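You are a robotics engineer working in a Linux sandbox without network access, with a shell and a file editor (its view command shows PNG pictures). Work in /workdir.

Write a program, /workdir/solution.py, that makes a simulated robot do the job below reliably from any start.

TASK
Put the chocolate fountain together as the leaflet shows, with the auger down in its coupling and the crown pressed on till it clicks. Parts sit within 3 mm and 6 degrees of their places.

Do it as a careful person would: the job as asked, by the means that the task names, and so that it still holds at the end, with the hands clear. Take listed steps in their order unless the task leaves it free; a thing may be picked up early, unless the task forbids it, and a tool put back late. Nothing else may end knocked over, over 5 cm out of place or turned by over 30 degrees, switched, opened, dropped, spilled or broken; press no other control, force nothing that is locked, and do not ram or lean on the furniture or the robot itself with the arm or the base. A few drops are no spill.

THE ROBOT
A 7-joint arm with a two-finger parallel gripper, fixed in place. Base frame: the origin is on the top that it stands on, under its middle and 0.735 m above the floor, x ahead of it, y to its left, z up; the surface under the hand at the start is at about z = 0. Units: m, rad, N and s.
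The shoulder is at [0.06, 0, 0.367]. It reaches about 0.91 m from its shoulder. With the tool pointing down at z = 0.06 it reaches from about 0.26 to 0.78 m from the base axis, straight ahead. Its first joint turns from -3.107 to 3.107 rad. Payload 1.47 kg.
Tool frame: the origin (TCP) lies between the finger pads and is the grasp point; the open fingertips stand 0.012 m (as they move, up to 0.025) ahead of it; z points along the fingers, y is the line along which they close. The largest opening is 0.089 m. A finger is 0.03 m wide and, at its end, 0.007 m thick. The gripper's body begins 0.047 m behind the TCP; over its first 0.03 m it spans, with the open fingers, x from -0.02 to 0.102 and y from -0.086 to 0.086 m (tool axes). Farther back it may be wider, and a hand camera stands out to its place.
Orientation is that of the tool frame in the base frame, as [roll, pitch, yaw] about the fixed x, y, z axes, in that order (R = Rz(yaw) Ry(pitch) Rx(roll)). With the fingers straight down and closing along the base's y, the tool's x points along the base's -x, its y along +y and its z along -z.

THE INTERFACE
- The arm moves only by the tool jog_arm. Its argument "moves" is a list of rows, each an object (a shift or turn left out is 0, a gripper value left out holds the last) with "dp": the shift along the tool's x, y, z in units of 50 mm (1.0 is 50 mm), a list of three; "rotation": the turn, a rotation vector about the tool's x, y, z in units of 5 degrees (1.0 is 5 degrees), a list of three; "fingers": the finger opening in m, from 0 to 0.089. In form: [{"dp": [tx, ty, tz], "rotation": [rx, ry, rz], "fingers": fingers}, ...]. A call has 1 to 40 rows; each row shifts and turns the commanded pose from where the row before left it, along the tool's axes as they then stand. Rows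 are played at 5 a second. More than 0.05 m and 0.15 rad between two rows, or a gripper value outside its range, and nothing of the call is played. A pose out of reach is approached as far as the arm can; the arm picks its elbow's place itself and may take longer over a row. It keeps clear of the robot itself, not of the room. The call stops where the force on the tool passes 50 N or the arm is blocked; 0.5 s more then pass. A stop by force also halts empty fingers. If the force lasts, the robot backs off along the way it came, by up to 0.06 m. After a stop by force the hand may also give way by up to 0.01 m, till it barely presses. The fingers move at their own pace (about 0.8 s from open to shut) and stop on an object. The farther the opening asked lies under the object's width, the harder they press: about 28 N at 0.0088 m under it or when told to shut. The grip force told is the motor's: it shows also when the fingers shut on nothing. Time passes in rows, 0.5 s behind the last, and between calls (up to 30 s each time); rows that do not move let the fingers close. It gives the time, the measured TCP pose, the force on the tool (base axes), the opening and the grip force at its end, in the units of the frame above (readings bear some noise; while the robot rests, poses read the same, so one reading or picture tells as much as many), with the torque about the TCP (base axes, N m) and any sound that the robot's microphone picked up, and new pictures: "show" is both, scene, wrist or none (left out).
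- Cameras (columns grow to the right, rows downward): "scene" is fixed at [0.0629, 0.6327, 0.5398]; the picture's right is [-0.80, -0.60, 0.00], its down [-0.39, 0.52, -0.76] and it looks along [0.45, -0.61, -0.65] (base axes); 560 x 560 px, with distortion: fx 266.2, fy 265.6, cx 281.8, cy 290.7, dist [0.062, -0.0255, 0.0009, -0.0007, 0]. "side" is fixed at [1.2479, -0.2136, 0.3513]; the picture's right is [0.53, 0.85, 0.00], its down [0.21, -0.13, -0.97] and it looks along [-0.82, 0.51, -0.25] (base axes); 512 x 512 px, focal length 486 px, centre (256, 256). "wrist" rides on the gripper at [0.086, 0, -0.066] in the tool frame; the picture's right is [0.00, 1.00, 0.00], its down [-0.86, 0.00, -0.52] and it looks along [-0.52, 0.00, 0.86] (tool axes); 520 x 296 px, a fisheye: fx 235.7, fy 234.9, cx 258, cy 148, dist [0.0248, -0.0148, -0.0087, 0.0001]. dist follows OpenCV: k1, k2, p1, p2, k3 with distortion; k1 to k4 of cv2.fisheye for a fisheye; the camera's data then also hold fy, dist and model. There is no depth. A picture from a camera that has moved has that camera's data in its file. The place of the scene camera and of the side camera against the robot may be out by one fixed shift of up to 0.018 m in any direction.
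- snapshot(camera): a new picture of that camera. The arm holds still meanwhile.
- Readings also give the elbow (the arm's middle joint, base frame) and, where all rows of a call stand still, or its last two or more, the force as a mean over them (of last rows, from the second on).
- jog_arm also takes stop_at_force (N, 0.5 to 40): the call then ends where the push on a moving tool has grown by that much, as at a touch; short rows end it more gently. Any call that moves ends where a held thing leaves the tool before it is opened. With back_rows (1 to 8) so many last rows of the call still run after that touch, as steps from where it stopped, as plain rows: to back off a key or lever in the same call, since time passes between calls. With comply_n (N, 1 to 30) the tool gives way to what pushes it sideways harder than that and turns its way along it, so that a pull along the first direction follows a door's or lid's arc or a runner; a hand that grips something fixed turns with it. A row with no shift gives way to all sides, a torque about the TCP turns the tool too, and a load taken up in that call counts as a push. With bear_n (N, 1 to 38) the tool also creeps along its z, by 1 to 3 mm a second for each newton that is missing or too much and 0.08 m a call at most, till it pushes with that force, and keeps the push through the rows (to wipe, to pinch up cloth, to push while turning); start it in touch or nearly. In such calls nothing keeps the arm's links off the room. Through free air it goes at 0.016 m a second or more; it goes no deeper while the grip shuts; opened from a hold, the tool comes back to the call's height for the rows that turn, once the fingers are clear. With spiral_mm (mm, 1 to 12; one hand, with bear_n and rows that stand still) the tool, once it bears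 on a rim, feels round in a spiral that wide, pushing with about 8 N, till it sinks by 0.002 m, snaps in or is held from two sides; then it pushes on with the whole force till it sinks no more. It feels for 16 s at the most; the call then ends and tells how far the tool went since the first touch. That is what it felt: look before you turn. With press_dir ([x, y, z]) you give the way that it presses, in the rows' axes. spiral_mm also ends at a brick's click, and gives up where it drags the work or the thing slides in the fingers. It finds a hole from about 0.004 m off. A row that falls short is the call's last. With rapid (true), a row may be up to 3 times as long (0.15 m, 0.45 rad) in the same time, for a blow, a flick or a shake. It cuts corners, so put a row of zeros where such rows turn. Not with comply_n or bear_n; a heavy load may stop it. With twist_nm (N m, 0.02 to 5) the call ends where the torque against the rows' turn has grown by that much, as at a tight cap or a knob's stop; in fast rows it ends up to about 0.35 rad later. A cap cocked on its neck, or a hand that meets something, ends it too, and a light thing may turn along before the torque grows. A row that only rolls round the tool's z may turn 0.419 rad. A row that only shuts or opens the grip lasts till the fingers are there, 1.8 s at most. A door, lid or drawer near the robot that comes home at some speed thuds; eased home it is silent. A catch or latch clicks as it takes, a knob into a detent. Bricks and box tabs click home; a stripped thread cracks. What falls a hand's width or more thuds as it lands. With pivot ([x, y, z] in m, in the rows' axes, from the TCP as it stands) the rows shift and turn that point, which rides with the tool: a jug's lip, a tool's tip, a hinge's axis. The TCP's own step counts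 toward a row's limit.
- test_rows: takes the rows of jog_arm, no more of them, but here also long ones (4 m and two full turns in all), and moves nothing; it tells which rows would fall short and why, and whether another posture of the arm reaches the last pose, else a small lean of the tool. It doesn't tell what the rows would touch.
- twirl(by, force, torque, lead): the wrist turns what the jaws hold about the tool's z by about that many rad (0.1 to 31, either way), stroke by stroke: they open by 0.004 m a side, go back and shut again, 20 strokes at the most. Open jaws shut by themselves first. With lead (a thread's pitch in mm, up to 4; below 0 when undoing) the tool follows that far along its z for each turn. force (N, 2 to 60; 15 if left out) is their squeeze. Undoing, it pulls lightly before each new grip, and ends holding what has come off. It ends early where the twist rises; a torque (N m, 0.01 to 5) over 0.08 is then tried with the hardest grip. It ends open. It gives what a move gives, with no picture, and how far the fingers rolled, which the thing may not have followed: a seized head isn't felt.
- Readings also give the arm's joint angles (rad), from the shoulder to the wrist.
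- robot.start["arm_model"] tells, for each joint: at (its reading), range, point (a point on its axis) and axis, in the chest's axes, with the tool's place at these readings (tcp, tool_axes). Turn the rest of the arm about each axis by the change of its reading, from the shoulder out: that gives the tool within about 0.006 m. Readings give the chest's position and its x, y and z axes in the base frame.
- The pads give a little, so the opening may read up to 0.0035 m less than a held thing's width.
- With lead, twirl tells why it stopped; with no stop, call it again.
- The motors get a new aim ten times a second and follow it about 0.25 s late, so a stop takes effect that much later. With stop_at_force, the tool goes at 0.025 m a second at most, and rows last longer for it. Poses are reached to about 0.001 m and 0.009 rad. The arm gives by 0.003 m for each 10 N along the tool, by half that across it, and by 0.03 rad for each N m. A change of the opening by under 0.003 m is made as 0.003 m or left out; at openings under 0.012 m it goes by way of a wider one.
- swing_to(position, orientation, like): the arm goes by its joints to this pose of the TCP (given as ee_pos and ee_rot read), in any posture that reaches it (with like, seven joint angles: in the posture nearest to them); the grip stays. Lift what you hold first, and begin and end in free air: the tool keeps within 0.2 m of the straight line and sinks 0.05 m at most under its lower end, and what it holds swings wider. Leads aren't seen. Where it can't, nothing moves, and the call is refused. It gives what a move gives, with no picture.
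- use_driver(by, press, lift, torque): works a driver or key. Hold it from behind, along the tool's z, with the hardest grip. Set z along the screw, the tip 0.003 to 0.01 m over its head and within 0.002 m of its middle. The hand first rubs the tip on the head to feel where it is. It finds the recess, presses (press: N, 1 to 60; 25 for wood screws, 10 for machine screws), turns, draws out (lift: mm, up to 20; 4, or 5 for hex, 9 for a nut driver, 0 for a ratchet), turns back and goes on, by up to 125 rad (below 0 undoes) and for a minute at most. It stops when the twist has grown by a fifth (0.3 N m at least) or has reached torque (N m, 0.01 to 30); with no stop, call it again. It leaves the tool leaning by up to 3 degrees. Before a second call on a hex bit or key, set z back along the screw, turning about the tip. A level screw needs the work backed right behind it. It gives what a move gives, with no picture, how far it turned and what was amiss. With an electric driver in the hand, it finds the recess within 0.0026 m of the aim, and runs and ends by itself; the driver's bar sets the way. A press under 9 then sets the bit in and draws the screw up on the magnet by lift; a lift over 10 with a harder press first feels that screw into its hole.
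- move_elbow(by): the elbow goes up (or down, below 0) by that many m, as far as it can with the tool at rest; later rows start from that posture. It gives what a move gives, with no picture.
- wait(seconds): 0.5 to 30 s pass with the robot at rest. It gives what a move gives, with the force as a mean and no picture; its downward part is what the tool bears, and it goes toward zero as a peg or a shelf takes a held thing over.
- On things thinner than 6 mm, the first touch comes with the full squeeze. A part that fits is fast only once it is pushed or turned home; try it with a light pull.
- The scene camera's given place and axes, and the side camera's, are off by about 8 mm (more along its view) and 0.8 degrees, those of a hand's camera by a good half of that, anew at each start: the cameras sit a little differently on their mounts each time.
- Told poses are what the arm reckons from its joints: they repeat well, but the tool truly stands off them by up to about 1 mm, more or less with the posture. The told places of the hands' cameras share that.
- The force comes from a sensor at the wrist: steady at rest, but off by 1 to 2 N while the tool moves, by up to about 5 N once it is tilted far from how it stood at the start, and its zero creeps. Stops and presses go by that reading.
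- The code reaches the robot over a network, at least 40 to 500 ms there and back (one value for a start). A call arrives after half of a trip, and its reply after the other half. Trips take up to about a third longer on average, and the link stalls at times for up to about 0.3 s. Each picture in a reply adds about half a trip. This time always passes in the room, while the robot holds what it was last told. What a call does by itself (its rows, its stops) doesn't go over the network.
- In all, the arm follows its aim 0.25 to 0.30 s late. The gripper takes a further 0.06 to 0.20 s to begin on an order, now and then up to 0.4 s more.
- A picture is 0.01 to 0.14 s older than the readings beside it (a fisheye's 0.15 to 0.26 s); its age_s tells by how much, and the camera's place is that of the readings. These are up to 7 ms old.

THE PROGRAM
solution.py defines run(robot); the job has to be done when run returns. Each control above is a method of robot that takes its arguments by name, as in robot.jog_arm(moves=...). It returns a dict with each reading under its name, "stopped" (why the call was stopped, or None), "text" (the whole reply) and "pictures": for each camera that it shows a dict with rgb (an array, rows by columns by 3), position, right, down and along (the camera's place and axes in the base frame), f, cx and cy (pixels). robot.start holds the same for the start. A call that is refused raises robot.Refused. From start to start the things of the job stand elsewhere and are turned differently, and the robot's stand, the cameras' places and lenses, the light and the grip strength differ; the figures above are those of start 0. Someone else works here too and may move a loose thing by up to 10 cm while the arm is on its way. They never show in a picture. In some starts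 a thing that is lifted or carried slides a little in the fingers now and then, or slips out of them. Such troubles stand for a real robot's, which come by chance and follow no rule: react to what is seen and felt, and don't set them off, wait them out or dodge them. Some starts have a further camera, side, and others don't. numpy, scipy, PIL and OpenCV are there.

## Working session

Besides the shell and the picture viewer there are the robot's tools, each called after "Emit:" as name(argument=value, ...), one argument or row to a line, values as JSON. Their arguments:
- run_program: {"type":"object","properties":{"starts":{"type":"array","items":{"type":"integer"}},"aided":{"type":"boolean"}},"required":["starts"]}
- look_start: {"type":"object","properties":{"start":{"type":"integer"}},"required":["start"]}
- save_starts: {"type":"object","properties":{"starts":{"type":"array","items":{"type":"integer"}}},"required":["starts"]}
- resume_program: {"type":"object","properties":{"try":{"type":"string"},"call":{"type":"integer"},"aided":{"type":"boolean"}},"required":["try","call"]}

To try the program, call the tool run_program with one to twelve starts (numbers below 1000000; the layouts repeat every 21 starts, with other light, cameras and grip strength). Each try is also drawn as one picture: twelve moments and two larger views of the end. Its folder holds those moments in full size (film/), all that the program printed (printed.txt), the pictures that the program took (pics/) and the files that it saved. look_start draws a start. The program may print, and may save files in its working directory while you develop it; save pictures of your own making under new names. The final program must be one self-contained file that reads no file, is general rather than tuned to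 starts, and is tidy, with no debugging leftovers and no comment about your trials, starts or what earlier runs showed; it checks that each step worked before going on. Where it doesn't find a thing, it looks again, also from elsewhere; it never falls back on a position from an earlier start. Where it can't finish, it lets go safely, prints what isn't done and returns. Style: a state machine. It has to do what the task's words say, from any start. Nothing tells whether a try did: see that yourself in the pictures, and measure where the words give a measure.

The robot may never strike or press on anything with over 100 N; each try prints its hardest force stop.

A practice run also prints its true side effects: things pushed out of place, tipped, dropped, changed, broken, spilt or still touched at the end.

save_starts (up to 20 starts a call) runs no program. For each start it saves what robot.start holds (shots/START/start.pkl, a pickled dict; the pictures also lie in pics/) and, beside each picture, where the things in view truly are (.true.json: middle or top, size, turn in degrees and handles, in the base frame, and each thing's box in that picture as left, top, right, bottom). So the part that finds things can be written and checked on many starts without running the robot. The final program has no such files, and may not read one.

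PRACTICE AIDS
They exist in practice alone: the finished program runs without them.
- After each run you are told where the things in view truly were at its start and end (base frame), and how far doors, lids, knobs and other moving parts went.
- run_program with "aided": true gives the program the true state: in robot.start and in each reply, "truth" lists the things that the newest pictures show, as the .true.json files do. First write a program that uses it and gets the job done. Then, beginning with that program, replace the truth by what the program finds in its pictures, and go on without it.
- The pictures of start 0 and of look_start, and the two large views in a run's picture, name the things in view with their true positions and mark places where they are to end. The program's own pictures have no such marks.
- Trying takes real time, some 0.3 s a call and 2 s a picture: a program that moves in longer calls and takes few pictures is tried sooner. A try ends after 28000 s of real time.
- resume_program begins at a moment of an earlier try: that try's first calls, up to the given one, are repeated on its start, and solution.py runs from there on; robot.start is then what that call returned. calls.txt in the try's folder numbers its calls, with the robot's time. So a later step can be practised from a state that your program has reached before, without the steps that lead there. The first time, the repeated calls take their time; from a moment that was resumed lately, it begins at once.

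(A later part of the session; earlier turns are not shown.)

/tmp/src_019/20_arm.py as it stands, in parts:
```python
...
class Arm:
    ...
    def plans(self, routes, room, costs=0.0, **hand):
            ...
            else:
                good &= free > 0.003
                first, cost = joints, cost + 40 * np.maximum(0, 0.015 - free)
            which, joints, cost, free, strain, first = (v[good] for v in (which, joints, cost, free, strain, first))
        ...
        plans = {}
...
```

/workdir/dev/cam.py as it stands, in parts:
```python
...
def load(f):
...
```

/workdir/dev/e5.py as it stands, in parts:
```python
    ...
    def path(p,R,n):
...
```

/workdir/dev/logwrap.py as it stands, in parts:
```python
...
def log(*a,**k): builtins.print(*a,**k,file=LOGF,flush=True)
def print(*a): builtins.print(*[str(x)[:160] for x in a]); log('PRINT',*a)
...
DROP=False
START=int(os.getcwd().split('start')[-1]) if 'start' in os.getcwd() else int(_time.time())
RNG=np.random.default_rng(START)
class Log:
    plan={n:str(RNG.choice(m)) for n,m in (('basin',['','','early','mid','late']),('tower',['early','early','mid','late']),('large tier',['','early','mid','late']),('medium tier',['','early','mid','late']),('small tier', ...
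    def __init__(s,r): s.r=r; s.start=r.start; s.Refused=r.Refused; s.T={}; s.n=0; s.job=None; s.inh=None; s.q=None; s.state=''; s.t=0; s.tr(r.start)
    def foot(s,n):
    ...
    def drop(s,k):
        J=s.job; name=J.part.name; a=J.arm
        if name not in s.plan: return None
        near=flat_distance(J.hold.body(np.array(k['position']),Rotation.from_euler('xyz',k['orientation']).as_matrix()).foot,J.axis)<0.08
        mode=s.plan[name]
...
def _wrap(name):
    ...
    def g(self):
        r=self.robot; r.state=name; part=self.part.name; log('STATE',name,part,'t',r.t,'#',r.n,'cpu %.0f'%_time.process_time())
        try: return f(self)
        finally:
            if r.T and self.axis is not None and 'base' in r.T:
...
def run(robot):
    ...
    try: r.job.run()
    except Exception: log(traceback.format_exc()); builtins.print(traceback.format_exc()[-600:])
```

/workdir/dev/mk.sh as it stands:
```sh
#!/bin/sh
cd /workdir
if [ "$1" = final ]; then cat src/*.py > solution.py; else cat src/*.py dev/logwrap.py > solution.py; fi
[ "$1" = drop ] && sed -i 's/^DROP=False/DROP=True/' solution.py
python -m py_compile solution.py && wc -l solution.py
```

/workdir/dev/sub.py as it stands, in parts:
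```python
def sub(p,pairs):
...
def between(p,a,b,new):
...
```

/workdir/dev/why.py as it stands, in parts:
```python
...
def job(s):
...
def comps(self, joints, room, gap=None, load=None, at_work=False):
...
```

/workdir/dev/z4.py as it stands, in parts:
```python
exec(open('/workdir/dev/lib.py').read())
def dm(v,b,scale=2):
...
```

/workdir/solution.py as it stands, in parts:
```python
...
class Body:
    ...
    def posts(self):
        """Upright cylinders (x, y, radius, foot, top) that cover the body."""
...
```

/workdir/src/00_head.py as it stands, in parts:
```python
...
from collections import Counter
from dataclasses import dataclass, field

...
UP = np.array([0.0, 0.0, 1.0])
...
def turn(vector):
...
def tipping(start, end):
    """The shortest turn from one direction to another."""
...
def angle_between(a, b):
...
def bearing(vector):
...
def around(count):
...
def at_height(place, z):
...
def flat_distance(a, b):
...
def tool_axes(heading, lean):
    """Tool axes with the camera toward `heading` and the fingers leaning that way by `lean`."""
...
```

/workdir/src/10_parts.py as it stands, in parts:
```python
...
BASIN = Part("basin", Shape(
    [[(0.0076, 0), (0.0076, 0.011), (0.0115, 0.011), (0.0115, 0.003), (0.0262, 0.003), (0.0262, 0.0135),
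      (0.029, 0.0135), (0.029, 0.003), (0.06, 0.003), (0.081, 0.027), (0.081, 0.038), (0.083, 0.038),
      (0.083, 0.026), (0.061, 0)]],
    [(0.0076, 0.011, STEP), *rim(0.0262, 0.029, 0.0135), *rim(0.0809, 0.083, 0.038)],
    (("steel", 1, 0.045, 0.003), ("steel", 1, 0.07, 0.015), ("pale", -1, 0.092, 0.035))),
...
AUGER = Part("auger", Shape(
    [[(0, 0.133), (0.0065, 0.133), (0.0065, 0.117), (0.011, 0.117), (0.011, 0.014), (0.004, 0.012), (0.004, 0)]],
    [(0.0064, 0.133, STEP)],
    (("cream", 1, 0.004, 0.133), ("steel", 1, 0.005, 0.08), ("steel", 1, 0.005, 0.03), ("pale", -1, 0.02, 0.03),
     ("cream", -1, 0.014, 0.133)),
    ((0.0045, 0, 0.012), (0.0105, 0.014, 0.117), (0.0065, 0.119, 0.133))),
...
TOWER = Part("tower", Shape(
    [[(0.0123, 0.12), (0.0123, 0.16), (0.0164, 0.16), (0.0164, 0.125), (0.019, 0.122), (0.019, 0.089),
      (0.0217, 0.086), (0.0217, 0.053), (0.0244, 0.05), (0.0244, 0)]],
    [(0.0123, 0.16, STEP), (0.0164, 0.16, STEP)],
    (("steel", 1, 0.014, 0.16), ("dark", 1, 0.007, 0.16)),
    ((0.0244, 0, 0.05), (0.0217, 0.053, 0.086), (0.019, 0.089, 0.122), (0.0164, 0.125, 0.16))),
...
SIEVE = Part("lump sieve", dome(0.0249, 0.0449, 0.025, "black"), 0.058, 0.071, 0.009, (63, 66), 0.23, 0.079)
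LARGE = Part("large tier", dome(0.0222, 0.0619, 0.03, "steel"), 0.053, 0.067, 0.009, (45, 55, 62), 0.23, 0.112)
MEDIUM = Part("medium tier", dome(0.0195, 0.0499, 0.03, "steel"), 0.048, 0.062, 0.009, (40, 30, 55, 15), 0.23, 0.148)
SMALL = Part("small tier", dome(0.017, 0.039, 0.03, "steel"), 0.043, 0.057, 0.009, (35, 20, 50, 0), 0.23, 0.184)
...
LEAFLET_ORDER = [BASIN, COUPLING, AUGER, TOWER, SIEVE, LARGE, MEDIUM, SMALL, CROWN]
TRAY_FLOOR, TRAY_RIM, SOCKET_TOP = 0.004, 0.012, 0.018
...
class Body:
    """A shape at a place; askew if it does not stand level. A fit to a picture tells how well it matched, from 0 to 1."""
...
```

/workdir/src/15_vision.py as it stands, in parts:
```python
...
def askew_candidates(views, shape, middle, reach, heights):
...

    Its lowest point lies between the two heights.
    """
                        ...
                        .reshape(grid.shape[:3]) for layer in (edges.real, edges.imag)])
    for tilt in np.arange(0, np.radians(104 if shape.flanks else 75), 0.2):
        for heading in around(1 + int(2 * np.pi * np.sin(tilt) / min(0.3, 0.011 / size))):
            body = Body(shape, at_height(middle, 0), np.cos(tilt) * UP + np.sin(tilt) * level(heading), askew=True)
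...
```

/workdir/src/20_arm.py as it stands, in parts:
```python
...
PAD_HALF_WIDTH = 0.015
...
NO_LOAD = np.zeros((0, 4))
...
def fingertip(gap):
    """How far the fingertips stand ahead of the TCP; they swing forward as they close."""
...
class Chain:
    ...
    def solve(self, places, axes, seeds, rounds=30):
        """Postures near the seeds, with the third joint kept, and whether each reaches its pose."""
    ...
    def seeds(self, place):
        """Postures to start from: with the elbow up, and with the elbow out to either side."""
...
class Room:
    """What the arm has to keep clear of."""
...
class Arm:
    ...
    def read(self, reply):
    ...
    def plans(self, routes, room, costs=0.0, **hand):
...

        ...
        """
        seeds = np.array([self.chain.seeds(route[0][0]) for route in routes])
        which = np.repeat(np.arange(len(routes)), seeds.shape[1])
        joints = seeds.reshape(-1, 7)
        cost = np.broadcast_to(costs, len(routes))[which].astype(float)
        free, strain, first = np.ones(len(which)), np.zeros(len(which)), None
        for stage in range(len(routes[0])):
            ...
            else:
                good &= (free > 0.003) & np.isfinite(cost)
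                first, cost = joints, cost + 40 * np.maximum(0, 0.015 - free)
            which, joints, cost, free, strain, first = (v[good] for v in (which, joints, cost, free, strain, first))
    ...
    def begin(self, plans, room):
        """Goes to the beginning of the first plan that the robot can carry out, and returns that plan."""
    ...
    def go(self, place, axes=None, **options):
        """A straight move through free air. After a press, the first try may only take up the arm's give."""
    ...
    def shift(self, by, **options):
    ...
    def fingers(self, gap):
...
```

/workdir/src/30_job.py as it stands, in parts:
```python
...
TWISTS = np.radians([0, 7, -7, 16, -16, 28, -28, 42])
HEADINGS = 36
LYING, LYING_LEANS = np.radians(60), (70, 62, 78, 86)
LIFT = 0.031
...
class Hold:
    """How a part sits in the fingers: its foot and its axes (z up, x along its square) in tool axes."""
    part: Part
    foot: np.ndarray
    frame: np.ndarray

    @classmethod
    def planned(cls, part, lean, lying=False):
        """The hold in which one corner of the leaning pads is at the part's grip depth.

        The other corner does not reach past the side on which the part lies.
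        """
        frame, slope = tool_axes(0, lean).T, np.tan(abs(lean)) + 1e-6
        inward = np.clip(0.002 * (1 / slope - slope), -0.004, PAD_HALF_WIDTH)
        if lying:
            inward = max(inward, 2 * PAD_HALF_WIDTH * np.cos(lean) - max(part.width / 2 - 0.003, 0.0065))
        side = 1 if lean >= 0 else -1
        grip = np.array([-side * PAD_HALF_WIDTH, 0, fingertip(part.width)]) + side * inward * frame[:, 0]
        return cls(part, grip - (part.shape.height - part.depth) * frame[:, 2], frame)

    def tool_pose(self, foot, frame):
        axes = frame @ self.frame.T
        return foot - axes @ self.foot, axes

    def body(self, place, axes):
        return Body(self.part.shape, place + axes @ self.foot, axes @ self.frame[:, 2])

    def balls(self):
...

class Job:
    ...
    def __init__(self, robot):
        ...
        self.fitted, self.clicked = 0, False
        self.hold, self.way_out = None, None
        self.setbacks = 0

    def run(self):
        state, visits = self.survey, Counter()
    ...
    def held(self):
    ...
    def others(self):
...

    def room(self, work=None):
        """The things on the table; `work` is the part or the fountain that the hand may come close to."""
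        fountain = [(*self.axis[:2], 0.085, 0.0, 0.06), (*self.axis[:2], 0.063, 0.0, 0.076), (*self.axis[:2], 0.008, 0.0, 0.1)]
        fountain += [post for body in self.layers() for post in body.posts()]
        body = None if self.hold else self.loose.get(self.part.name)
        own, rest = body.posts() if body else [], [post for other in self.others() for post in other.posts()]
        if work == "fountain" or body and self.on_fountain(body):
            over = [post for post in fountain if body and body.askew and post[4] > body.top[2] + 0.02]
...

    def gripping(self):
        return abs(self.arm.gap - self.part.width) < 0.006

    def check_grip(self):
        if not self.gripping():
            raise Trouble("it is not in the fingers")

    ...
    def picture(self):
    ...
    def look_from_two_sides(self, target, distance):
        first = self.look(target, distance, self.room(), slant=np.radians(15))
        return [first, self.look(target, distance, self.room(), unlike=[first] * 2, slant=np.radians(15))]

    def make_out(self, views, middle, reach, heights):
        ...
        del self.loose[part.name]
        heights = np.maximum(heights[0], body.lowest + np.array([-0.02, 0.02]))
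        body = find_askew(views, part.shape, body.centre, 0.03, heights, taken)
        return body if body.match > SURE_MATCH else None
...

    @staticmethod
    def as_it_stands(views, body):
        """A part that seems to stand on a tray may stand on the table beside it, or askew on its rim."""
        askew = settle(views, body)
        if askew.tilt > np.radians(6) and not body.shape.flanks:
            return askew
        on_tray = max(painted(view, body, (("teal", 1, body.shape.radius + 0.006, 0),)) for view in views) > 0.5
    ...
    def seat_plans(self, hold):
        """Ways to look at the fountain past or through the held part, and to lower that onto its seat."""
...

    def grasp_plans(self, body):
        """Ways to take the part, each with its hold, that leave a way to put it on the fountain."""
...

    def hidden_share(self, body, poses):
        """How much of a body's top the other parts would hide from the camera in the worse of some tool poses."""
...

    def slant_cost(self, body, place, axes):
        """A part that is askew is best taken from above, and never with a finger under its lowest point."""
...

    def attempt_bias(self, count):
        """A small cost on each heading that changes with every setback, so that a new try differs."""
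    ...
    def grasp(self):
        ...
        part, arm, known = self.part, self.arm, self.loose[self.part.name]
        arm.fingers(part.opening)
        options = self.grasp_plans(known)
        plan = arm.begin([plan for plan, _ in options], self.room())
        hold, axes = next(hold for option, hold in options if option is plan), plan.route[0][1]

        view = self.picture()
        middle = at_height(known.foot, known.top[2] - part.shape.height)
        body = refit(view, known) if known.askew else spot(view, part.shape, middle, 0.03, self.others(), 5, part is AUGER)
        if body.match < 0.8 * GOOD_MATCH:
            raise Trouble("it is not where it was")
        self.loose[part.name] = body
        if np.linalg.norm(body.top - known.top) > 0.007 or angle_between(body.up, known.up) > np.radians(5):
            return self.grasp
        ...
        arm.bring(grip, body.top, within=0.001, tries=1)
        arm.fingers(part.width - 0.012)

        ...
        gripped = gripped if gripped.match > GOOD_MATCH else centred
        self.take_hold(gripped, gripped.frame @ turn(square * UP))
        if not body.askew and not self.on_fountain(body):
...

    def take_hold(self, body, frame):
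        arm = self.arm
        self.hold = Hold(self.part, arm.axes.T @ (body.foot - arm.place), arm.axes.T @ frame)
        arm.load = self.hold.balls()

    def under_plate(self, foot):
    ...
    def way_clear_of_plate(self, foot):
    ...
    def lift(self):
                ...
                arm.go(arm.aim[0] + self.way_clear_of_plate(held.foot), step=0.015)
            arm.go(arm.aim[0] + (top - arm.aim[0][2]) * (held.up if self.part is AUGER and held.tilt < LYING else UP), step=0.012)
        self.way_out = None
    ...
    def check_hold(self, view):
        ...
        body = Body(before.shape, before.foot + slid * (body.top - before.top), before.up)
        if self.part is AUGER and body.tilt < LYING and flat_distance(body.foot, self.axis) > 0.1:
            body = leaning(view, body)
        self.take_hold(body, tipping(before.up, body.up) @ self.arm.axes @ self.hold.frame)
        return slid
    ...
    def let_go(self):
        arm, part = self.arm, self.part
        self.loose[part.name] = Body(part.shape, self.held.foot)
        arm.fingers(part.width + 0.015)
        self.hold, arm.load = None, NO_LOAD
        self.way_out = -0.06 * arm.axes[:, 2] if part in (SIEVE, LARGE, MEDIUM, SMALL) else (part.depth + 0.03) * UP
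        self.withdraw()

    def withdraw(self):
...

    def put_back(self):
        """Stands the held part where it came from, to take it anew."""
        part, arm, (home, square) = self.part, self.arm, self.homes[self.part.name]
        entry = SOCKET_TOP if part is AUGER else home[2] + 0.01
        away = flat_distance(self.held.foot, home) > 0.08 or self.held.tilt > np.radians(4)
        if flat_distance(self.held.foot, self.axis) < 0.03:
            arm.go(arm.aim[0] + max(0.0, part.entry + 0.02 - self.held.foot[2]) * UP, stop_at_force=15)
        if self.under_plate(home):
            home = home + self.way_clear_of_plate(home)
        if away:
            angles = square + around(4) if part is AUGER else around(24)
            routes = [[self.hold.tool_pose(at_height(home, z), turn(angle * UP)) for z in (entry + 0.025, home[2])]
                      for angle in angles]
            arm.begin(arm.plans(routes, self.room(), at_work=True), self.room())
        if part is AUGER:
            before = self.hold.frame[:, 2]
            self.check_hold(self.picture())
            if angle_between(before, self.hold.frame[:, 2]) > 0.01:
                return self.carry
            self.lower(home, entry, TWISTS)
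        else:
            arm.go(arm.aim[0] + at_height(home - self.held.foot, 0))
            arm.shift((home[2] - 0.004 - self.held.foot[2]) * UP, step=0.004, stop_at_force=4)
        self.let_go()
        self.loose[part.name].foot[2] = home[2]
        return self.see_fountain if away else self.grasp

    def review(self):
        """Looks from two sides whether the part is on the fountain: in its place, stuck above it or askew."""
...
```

```bash
cd /workdir; cat > /tmp/e4.py <<'E'
import sys; sys.path.insert(0,'/workdir/dev')
from sub import *
sub('/workdir/src/00_head.py',[('import dataclass, field','import dataclass, field, replace')])
sub('/workdir/src/20_arm.py',[
('''        seeds = np.array([self.chain.seeds(route[0][0]) for route in routes])
        which = np.repeat(np.arange(len(routes)), seeds.shape[1])
        joints = seeds.reshape(-1, 7)
        cost = np.broadcast_to(costs, len(routes))[which].astype(float)
''','''        seeds = np.array([self.chain.seeds(route[0][0]) for route in routes])
        which = np.repeat(np.arange(len(routes)), seeds.shape[1])
        joints = seeds.reshape(-1, 7)
        cost = np.broadcast_to(costs, len(routes))[which].astype(float)
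'''),
('good &= (free > 0.003) & np.isfinite(cost)\n','good &= free > 0.003\n'),
])
between('/workdir/src/30_job.py','    @classmethod\n    def planned','    def tool_pose','''    @classmethod
    def planned(cls, part, lean):
        """The hold in which the lowest corner of the leaning pads is at the part's grip depth."""
        frame, slope = tool_axes(0, lean).T, np.tan(abs(lean)) + 1e-6
        inward = np.clip(0.002 * (1 / slope - slope), -0.004, PAD_HALF_WIDTH)
        side = 1 if lean >= 0 else -1
        grip = np.array([-side * PAD_HALF_WIDTH, 0, fingertip(part.width)]) + side * inward * frame[:, 0]
        return cls(part, grip - (part.shape.height - part.depth) * frame[:, 2], frame)

    @classmethod
    def across_flank(cls, part, flank, lean, roll):
        """A hold on a flank of a part that lies, with the pads just clear of what it lies on."""
        radius, low, high = flank
        frame = turn(roll * UP) @ tool_axes(0, lean).T
        back = (max(radius - 0.003, 0.0065) - PAD_HALF_WIDTH * np.cos(lean)) / np.sin(lean)
        foot = (fingertip(2 * radius) - back) * UP - max((low + high) / 2, low + 0.021) * frame[:, 2]
        return cls(replace(part, width=2 * radius, opening=2 * radius + 0.02), foot, frame, True)

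''')
between('/workdir/src/30_job.py','    def grasp_plans','    def hidden_share','''    def stand_plans(self, hold):
        """Ways to stand the held part on its tray: the auger in its socket, the others also where the basin stood."""
        part, (home, square) = self.part, self.homes[self.part.name]
        places = [home] + [self.homes[BASIN.name][0]] * (hold.lying and part is not AUGER)
        places = [place + self.way_clear_of_plate(place) if self.under_plate(place) else place for place in places]
        routes = [[hold.tool_pose(place + z * UP, turn(angle * UP)) for z in (0.039, 0)]
                  for place in places for angle in (square + around(4) if part is AUGER else around(24))]
        return self.arm.plans(routes, self.room(hold=hold), gap=hold.part.width, load=hold.balls(), at_work=True)

    def holds(self, body):
        """The holds in which the part may be taken, best first."""
        part = self.part
        if not part.shape.flanks or body.tilt < LYING:
            return [Hold.planned(part, lean) for lean in np.radians(part.leans)]
        flanks = [flank for flank in part.shape.flanks[::-1] if flank[2] > max(part.shape.height / 2, flank[1] + 0.025)]
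        return [Hold.across_flank(part, flank, lean, roll)
                for lean in np.radians([62, 75, 90]) for flank in flanks for roll in (0, np.pi)]

    def grasp_plans(self, body):
        """Ways to take the part, each with its hold, that leave a way to put it on the fountain or to stand it up."""
        options = []
        for rank, hold in enumerate(self.holds(body)):
            if options and options[0][0].cost < 0.3 * rank:
                break
            onward = self.stand_plans(hold) if hold.lying else self.seat_plans(hold)
            angles = bearing(body.up) + around(1 if hold.lying else HEADINGS)
            poses = [hold.tool_pose(body.foot, body.frame @ turn(angle * UP)) for angle in angles]
            for along_fingers in (False, True)[body.askew:] if onward else ():
                routes = [[(place + (hold.part.depth + 0.04) * (-axes[:, 2] if along_fingers else body.up), axes),
                           (place, axes), (place + LIFT * UP, axes)] for place, axes in poses]
                cost = 0.3 * (rank + along_fingers) + onward[0].cost + self.attempt_bias(len(routes))
                cost += [4 * self.hidden_share(body, route[:2]) + body.askew * self.slant(route[1][1]) for route in routes]
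                plans = self.arm.plans(routes, self.room(), cost, gap=hold.part.opening, at_work=True)
                options = sorted(options + [(plan, hold) for plan in plans[:4]], key=lambda option: option[0].cost)
        return options

''')
between('/workdir/src/30_job.py','    def slant_cost','    def attempt_bias','''    @staticmethod
    def slant(axes):
        """A cost on tool axes that do not come from above, with the fingers at one height."""
        return 5 * abs(axes[2, 1]) + 2 * (1 + axes[2, 2])

''')
sub('/workdir/src/30_job.py',[
('LYING, LYING_LEANS = np.radians(60), (70, 62, 78, 86)','LYING = np.radians(50)'),
('''    frame: np.ndarray

    @classmethod
    def planned''','''    frame: np.ndarray
    lying: bool = False

    @classmethod
    def planned'''),
('''its foot and its axes (z up, x along its square) in tool axes."""''','''its foot and its axes (z up, x along its square) in tool axes.

    lying: whether it was taken as it lay, so that it has to be stood up and taken anew.
    """'''),
('return Body(self.part.shape, place + axes @ self.foot, axes @ self.frame[:, 2])','return Body(self.part.shape, place + axes @ self.foot, axes @ self.frame[:, 2], askew=self.lying)'),
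('def room(self, work=None):','def room(self, work=None, hold=None):'),
('body = None if self.hold else self.loose','body = None if hold or self.hold else self.loose'),
('''        return abs(self.arm.gap - self.part.width) < 0.006

    def check_grip(self):
        if not self.gripping():
''','''        return abs(self.arm.gap - (self.hold or hold).part.width) < 0.006

    def check_grip(self, hold=None):
        if not self.gripping(hold):
'''),
('def gripping(self):','def gripping(self, hold=None):'),
('''        arm.fingers(part.opening)
        options = self.grasp_plans(known)
''','''        options = self.grasp_plans(known)
        arm.fingers(max([hold.part.opening for _, hold in options[:1]], default=part.opening))
'''),
('''plan.route[0][1]

        view = self.picture()
        middle''','''plan.route[0][1]
        if abs(arm.gap - hold.part.opening) > 0.003:
            arm.fingers(hold.part.opening)

        view = self.picture()
        middle'''),
('arm.fingers(part.width - 0.012)','arm.fingers(hold.part.width - 0.012)'),
('''        view = self.picture()
        self.check_grip()
        centred = Body(part.shape, body.foot - arm.axes[:, 1] * (arm.axes[:, 1] @ (body.top - arm.place)), body.up)
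''','''        view = self.picture()
        self.check_grip(hold)
        across = arm.axes[:, 1]
        up = tipping(body.up, body.up - body.askew * across * (across @ body.up)) @ body.up
        top = body.top - across * (across @ (body.top - arm.place))
        centred = Body(part.shape, top - part.shape.height * up, up, askew=body.askew)
'''),
('''        self.take_hold(gripped, gripped.frame @ turn(square * UP))''','''        self.take_hold(hold, gripped, gripped.frame @ turn(square * UP))'''),
('''    def take_hold(self, body, frame):
        arm = self.arm
        self.hold = Hold(self.part, arm.axes.T @ (body.foot - arm.place), arm.axes.T @ frame)
''','''    def take_hold(self, hold, body, frame):
        arm = self.arm
        self.hold = replace(hold, foot=arm.axes.T @ (body.foot - arm.place), frame=arm.axes.T @ frame)
'''),
('self.take_hold(body, tipping(','self.take_hold(self.hold, body, tipping('),
('''        self.way_out = None
        if self.check_hold''','''        self.way_out = None
        if self.hold.lying:
            return self.put_back
        if self.check_hold'''),
('(held.up if self.part is AUGER and held.tilt < LYING else UP)','(held.up if self.part is AUGER and not self.hold.lying else UP)'),
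('if self.part is AUGER and body.tilt < LYING and flat','if self.part is AUGER and not self.hold.lying and flat'),
('''        arm, part = self.arm, self.part
        self.loose[part.name] = Body(part.shape, self.held.foot)
        arm.fingers(part.width + 0.015)
        self.hold, arm.load = None, NO_LOAD
        self.way_out = -0.06 * arm.axes[:, 2] if part in (SIEVE, LARGE, MEDIUM, SMALL) else (part.depth + 0.03) * UP
''','''        arm, part = self.arm, self.part
        self.loose[part.name] = Body(part.shape, self.held.foot)
        arm.fingers(self.hold.part.width + 0.015)
        backward = self.hold.lying or part in (SIEVE, LARGE, MEDIUM, SMALL)
        self.hold, arm.load = None, NO_LOAD
        self.way_out = -0.06 * arm.axes[:, 2] if backward else (part.depth + 0.03) * UP
'''),
('''        heights = np.maximum(heights[0], body.lowest + np.array([-0.02, 0.02]))
''','''        heights = max(heights[0], body.lowest - 0.02) + np.array([0, 0.04])
'''),
])
between('/workdir/src/30_job.py','    def put_back','    def review','''    def put_back(self):
        """Stands the held part on its tray, to take it anew."""
        part, arm, home = self.part, self.arm, self.homes[self.part.name][0]
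        away = flat_distance(self.held.foot, home) > 0.08 or self.held.tilt > np.radians(4)
        if flat_distance(self.held.foot, self.axis) < 0.03:
            arm.go(arm.aim[0] + max(0.0, part.entry + 0.02 - self.held.foot[2]) * UP, stop_at_force=15)
        if away:
            home = self.hold.body(*arm.begin(self.stand_plans(self.hold), self.room()).route[-1]).foot
        elif self.under_plate(home):
            home = home + self.way_clear_of_plate(home)
        self.check_grip()
        if part is AUGER:
            before = self.hold.frame[:, 2]
            self.check_hold(self.picture())
            if angle_between(before, self.hold.frame[:, 2]) > 0.01:
                return self.carry
            self.lower(home, SOCKET_TOP, TWISTS)
        else:
            arm.go(arm.aim[0] + at_height(home - self.held.foot, 0))
            arm.shift((home[2] - 0.004 - self.held.foot[2]) * UP, step=0.004, stop_at_force=4)
        self.let_go()
        self.loose[part.name].foot[2] = home[2]
        return self.see_fountain if away else self.grasp

''')
E
python /tmp/e4.py; cat > dev/z5.py <<'E'
exec(open('/workdir/dev/why.py').read().split("if __name__")[0])
def desc(h): return 'w%.0f lean %.0f roll %d'%(h.part.width*1000,np.degrees(np.arccos(-h.frame[2,2])),h.frame[0,2]<0)
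for r,a,b in [(50,207,213),(53,178,181),(54,153,158),(55,224,227)]:
    foot,up=pickle.load(open(f'/tmp/tw{r}.p','rb'))
    body=Body(TOWER.shape,foot,up,askew=True)
    J=job(r%21); J.fitted=3; J.homes={n:(b.foot,0.0) for n,b in J.loose.items()}
    for p in LEAFLET_ORDER[:3]: del J.loose[p.name]
    J.loose['tower']=body; J.arm.gap=0.05
    t0=time.time(); o=J.grasp_plans(body)
    print(r,'%.0fs'%(time.time()-t0),[(desc(h),round(p.cost,1)) for p,h in o[:4]])
    print('    stand:',[(desc(h),len(J.stand_plans(h))) for h in J.holds(body)[::2]])
E
OMP_NUM_THREADS=1 python dev/z5.py
```

```text
50 3s []
    stand: [('w33 lean 62 roll 0', 59), ('w38 lean 62 roll 0', 46), ('w43 lean 62 roll 0', 35), ('w33 lean 75 roll 0', 41), ('w38 lean 75 roll 0', 31), ('w43 lean 75 roll 0', 13), ('w33 lean 90 roll 0', 15), ('w38 lean 90 roll 0', 15), ('w43 lean 90 roll 0', 6)]
53 3s []
    stand: [('w33 lean 62 roll 0', 74), ('w38 lean 62 roll 0', 50), ('w43 lean 62 roll 0', 37), ('w33 lean 75 roll 0', 48), ('w38 lean 75 roll 0', 30), ('w43 lean 75 roll 0', 15), ('w33 lean 90 roll 0', 26), ('w38 lean 90 roll 0', 13), ('w43 lean 90 roll 0', 7)]
54 0s [('w33 lean 62 roll 0', np.float64(0.8)), ('w33 lean 62 roll 1', np.float64(1.3)), ('w33 lean 62 roll 0', np.float64(1.4)), ('w33 lean 62 roll 0', np.float64(1.5))]
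    stand: [('w33 lean 62 roll 0', 45), ('w38 lean 62 roll 0', 38), ('w43 lean 62 roll 0', 33), ('w33 lean 75 roll 0', 38), ('w38 lean 75 roll 0', 30), ('w43 lean 75 roll 0', 19), ('w33 lean 90 roll 0', 26), ('w38 lean 90 roll 0', 16), ('w43 lean 90 roll 0', 6)]
55 2s []
    stand: [('w33 lean 62 roll 0', 45), ('w38 lean 62 roll 0', 38), ('w43 lean 62 roll 0', 33), ('w33 lean 75 roll 0', 38), ('w38 lean 75 roll 0', 30), ('w43 lean 75 roll 0', 19), ('w33 lean 90 roll 0', 26), ('w38 lean 90 roll 0', 16), ('w43 lean 90 roll 0', 6)]
```

```bash
cd /workdir; sed -n 25,40p dev/why.py; cat > dev/z6.py <<'E'
exec(open('/workdir/dev/why.py').read().split("if __name__")[0])
def desc(h): return 'w%.0f lean %.0f roll %d'%(h.part.width*1000,np.degrees(np.arccos(-h.frame[2,2])),h.frame[0,2]<0)
for r in (50,53):
    foot,up=pickle.load(open(f'/tmp/tw{r}.p','rb'))
    body=Body(TOWER.shape,foot,up,askew=True)
    J=job(r%21); J.fitted=3; J.homes={n:(b.foot,0.0) for n,b in J.loose.items()}
    for p in LEAFLET_ORDER[:3]: del J.loose[p.name]
    J.loose['tower']=body; J.arm.gap=0.05; print(r,foot,body.top,J.leaflet)
    for h in J.holds(body)[:18:3]+J.holds(body)[1:18:6]:
        place,axes=h.tool_pose(body.foot,body.frame@turn(bearing(body.up)*UP))
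        pl2=J.arm.plans([[(place-0.07*axes[:,2],axes),(place,axes)]],Room([],[]),0.0,gap=0.05,at_work=True)
        if not pl2: print(desc(h),'no ik'); continue
        q=pl2[0].joints; q2=J.arm.chain.solve(place[None],axes[None],q[None])[0][0]
        print('  ',desc(h),comps(J.arm,q,J.room(),0.05,None,True),comps(J.arm,q2,J.room(),0.05,None,True))
E
OMP_NUM_THREADS=1 python dev/z6.py | cut -c1-250
```

```text
                linkself=post_gaps(links[:, :3], ROBOT_POSTS) - link_radii[:3],
                pole=post_gaps(links, ROBOT_POSTS[1:]) - link_radii,
                hand=room.gaps(hand, not at_work) - balls[:, 3], handself=post_gaps(hand, ROBOT_POSTS) - balls[:, 3],
                floor=(hand[..., 2] - balls[:, 3] - TRAY_RIM)[:, :lifted])
        return min((g[0].min(),k,int(g[0].argmin())) for k,g in gaps.items())
if __name__=='__main__':
  for a in sys.argv[1:]:
    s,n,*ls=a.split(':'); J=job(int(s)); p=P[n]
    for q in LEAFLET_ORDER:
        if q is p: break
        J.loose.pop(q.name,None); J.fitted+=1
    b=J.loose[p.name]; print(a,'at',b.foot,'axis',J.axis,'yaw',np.degrees(J.shaft_turn).round())
    print('   others',{k:np.round(v.foot[:2],3).tolist() for k,v in J.loose.items()})
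    for lean in ([float(x) for x in ls] or p.leans[:2]):
        h=Hold.planned(p,np.radians(lean)); out=[]
        for ang in around(24):
50 [0.73 0.27 0.03] [0.57 0.24 0.03] (array([0.46, 0.43, 0.  ]), array([0., 1., 0.]))
   w33 lean 62 roll 0 (np.float64(-0.02238328176425813), 'hand', 8) (np.float64(-0.026853240912683367), 'hand', 13)
   w38 lean 62 roll 1 (np.float64(0.0123799266999143), 'hand', 15) (np.float64(-0.022296545343179153), 'hand', 9)
   w33 lean 75 roll 0 (np.float64(0.0006036724546577728), 'hand', 13) (np.float64(-0.031090363343287138), 'hand', 13)
   w38 lean 75 roll 1 (np.float64(0.03856673775591465), 'hand', 18) (np.float64(-0.018607823667439), 'hand', 27)
   w33 lean 90 roll 0 (np.float64(0.01680078026938605), 'hand', 13) (np.float64(-0.00896661106069237), 'hand', 16)
   w38 lean 90 roll 1 (np.float64(0.04979138805178206), 'hand', 22) (np.float64(-0.01859485866928316), 'hand', 27)
   w33 lean 62 roll 1 (np.float64(-0.0223832817642582), 'hand', 2) (np.float64(-0.026330824428898992), 'hand', 0)
   w33 lean 75 roll 1 (np.float64(0.003622708655030656), 'hand', 18) (np.float64(-0.009378172996370095), 'hand', 33)
   w33 lean 90 roll 1 (np.float64(0.0254980225649763), 'hand', 16) (np.float64(-0.008966611060692225), 'hand', 33)
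53 [0.48 0.12 0.03] [0.43 0.28 0.02] (array([ 0.63, -0.02,  0.  ]), array([0.71, 0.71, 0.  ]))
   w33 lean 62 roll 0 (np.float64(-0.09766751239344218), 'hand', 13) (np.float64(-0.10729366669032256), 'hand', 13)
   w38 lean 62 roll 1 (np.float64(-0.06263383062091327), 'hand', 26) (np.float64(-0.07225998491779363), 'hand', 26)
   w33 lean 75 roll 0 (np.float64(-0.07193047592633325), 'hand', 13) (np.float64(-0.09082157840521135), 'hand', 13)
   w38 lean 75 roll 1 (np.float64(-0.04669500374803456), 'hand', 26) (np.float64(-0.06558610622691295), 'hand', 26)
   w33 lean 90 roll 0 (np.float64(-0.051369691468869216), 'hand', 33) (np.float64(-0.07971987350727236), 'hand', 33)
   w38 lean 90 roll 1 (np.float64(-0.03571530432111149), 'hand', 16) (np.float64(-0.06406548635951473), 'hand', 16)
   w33 lean 62 roll 1 (np.float64(-0.07904772735832451), 'hand', 26) (np.float64(-0.08867388165520472), 'hand', 26)
   w33 lean 75 roll 1 (np.float64(-0.06273227623925487), 'hand', 26) (np.float64(-0.08162337871813292), 'hand', 26)
   w33 lean 90 roll 1 (np.float64(-0.05136969146886952), 'hand', 16) (np.float64(-0.07971987350727198), 'hand', 16)
```

```bash
cd /workdir; python - <<'E'
import json,glob,numpy as np
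out={}
for s in range(42):
    T={}
    for f in glob.glob(f'shots/{s}/pics/*.true.json')+glob.glob(f'shots/{s}/*.true.json'):
        j=json.load(open(f)); j=j if isinstance(j,list) else j.get('things',j)
        for t in j: T.setdefault(t['name'],t)
    if 'chocolate fountain leaflet' in T and 'chocolate fountain base' in T:
        l,b=T['chocolate fountain leaflet'],T['chocolate fountain base']; a=np.radians(b['yaw'])
        d=np.array(l['centre'][:2])-b['centre'][:2]
        out[s]=(round(d@[np.cos(a),np.sin(a)],3),round(d@[-np.sin(a),np.cos(a)],3))
        size=l['size']
    names=set(T)
print(size,[v[0] for v in out.values()])
E
```

```text
[0.42, 0.193, 0.265] [np.float64(-0.001), np.float64(0.042), np.float64(0.023), np.float64(-0.001), np.float64(-0.014), np.float64(-0.006), np.float64(0.01), np.float64(0.022), np.float64(0.04), np.float64(-0.028), np.float64(-0.062), np.float64(-0.042), np.float64(-0.023), np.float64(-0.025), np.float64(-0.049), np.float64(0.0), np.float64(0.042), np.float64(0.028), np.float64(0.023), np.float64(-0.011), np.float64(-0.001), np.float64(-0.014)]
```

```bash
cd /workdir; OMP_NUM_THREADS=1 python dev/z4.py 020_start51 159 162 tower; cp /tmp/a.png /tmp/b1.png; OMP_NUM_THREADS=1 python dev/z4.py 020_start51 165 168 tower | head -3; python - <<'E'
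import cv2,numpy as np
cv2.imwrite('/tmp/a.png',np.vstack([cv2.imread('/tmp/b1.png'),cv2.imread('/tmp/a.png')]))
E
```

```text
{'name': 'fountain tower', 'centre': [0.342, 0.227, 0.022], 'size': [0.049, 0.049, 0.16], 'yaw': -111.0, 'tilt': 94, 'foot_top_z': [-0.018, 0.062]} [array([0.43, 0.23, 0.32]), array([0.47, 0.17, 0.38])]
    [-11.4   16.58   5.65] tilt 97.5 hd 161 m 0.40 coarse 0.32 [-9.   15.   12.15] 103 low 1
    [  71.6  -185.65   57.46] tilt 35.2 hd 80 m 0.40 coarse 0.33 [  72.  -180.    57.8] 34 low 0
    [4.07 8.78 0.77] tilt 94.6 hd -28 m 0.39 coarse 0.34 [ 3.    9.   12.15] 103 low 0
    [4.79 8.26 1.3 ] tilt 92.1 hd -28 m 0.38 coarse 0.36 [3.   6.   1.51] 92 low 0
    [-31.43  13.57   7.22] tilt 90.2 hd -20 m 0.37 coarse 0.33 [-33.    15.     1.51] 92 low 5
    [ 31.68 -97.53  78.56] tilt 20.5 hd 6 m 0.34 coarse 0.34 [ 27.   -96.    73.19] 23 low 17
    [  11.37 -152.14   41.4 ] tilt 59.8 hd 83 m 0.33 coarse 0.32 [  12.   -147.     41.76] 57 low 2
    [  57.17 -176.09   58.58] tilt 32.5 hd 63 m 0.32 coarse 0.35 [  60.  -174.    57.8] 34 low 0
{'name': 'fountain tower', 'centre': [0.342, 0.227, 0.022], 'size': [0.049, 0.049, 0.16], 'yaw': -111.0, 'tilt': 94, 'foot_top_z': [-0.018, 0.062]} [array([ 0.42, -0.04,  0.26]), array([ 0.42, -0.04,  0.26])]
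    [ 70.3  -72.06  33.52] tilt 108.0 hd 137 m 0.45 coarse 0.40 [ 72.   -63.    24.15] 103 low 15
    [  27.62 -151.56   58.38] tilt 37.9 hd -73 m 0.44 coarse 0.49 [  24.  -159.    57.8] 34 low 2
```

View /tmp/a.png

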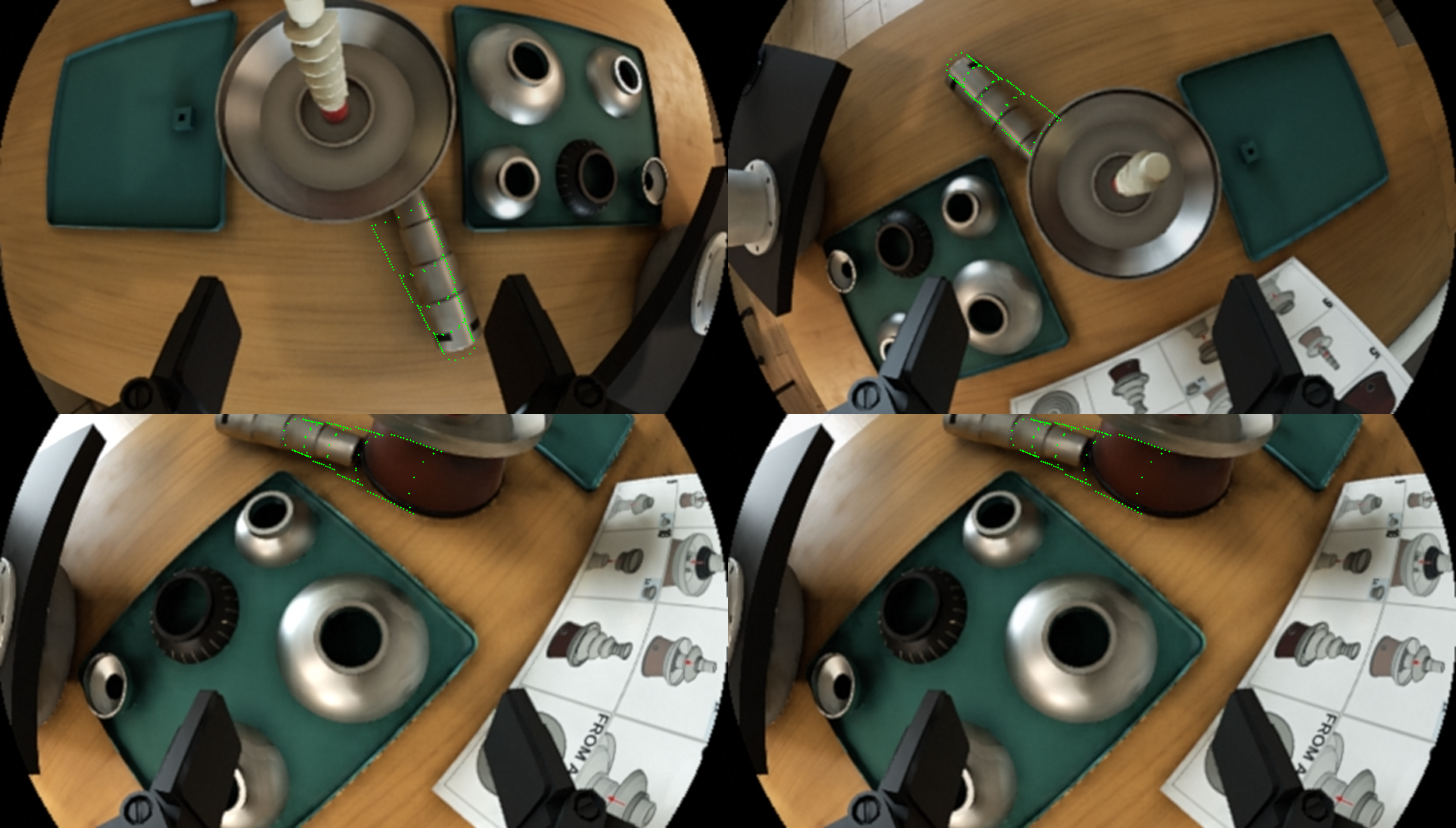

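```bash
cd /workdir; cat > /tmp/e5.py <<'E'
import sys; sys.path.insert(0,'/workdir/dev')
from sub import *
sub('/workdir/src/15_vision.py',[
('''    for tilt in np.arange(0, np.radians(104 if shape.flanks else 75), 0.2):
''','''    tilts = (0, 75) if not shape.flanks else (70, 105) if heights[0] < 0.05 else (0, 105)
    for tilt in np.arange(*np.radians(tilts), 0.2):
'''),
('''    Its lowest point lies between the two heights.''','''    Its lowest point lies between the two heights. A long part that does not stand on the table lies flat there.'''),
])
sub('/workdir/src/30_job.py',[
('unlike=[first] * 2, slant=np.radians(15))]','unlike=[first] * 6, slant=np.radians(15))]'),
('opening=2 * radius + 0.02)','opening=2 * radius + 0.016)'),
('''        own, rest = body.posts() if body else [], [post for other in self.others() for post in other.posts()]
''','''        own, trim = body.posts() if body else [], 0.008 if body and body.askew else 0.0
        rest = [(x, y, radius - trim, foot, top - trim) for other in self.others() for x, y, radius, foot, top in other.posts()]
'''),
('''        """The things on the table; `work` is the part or the fountain that the hand may come close to."""''',
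'''        """The things on the table; `work` is the part or the fountain that the hand may come close to.

        To reach a part that has fallen among the others, the hand may come closer to them.
        """'''),
])
sub('/workdir/dev/logwrap.py',[
('''RNG=np.random.default_rng(START)
''','''RNG=np.random.default_rng(START)
ONLY=None
class Stop(BaseException): pass
'''),
('''        if name not in s.plan: return None
''','''        if ONLY and name!=ONLY or name not in s.plan: return None
'''),
('''        try: return f(self)
''','''        if DROP and (self.setbacks>3 or ONLY and self.fitted>[p.name for p in LEAFLET_ORDER].index(ONLY)): builtins.print('STOP fitted',self.fitted); raise Stop
        try: return f(self)
'''),
('''    except Exception: log(''','''    except Stop: pass
    except Exception: log('''),
("('tower',['early','early','mid','late'])","('tower',['early','early','early','mid','late'])"),
])
E
python /tmp/e5.py; OMP_NUM_THREADS=1 python dev/z5.py | grep -v stand; OMP_NUM_THREADS=1 python dev/z4.py 020_start51 159 162 tower | head -4; dev/mk.sh drop; sed -i "s/^ONLY=None/ONLY='tower'/" solution.py
```

```text
50 3s [('w33 lean 90 roll 1', np.float64(8.8)), ('w33 lean 90 roll 1', np.float64(9.5)), ('w33 lean 90 roll 1', np.float64(9.5))]
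53 3s []
54 0s [('w33 lean 62 roll 0', np.float64(0.8)), ('w33 lean 62 roll 1', np.float64(1.3)), ('w33 lean 62 roll 0', np.float64(1.4)), ('w33 lean 62 roll 0', np.float64(1.5))]
55 3s []
{'name': 'fountain tower', 'centre': [0.342, 0.227, 0.022], 'size': [0.049, 0.049, 0.16], 'yaw': -111.0, 'tilt': 94, 'foot_top_z': [-0.018, 0.062]} [array([0.43, 0.23, 0.32]), array([0.47, 0.17, 0.38])]
    [0.8  0.56 1.15] tilt 92.3 hd -24 m 0.43 coarse 0.32 [3.   3.   6.84] 93 low 0
    [-9.13 15.94 10.67] tilt 98.8 hd 162 m 0.42 coarse 0.31 [-6.   15.   19.75] 104 low 4
    [4.12 8.86 0.61] tilt 94.5 hd -28 m 0.39 coarse 0.33 [ 3.    9.   13.75] 104 low 0
1768 solution.py
```

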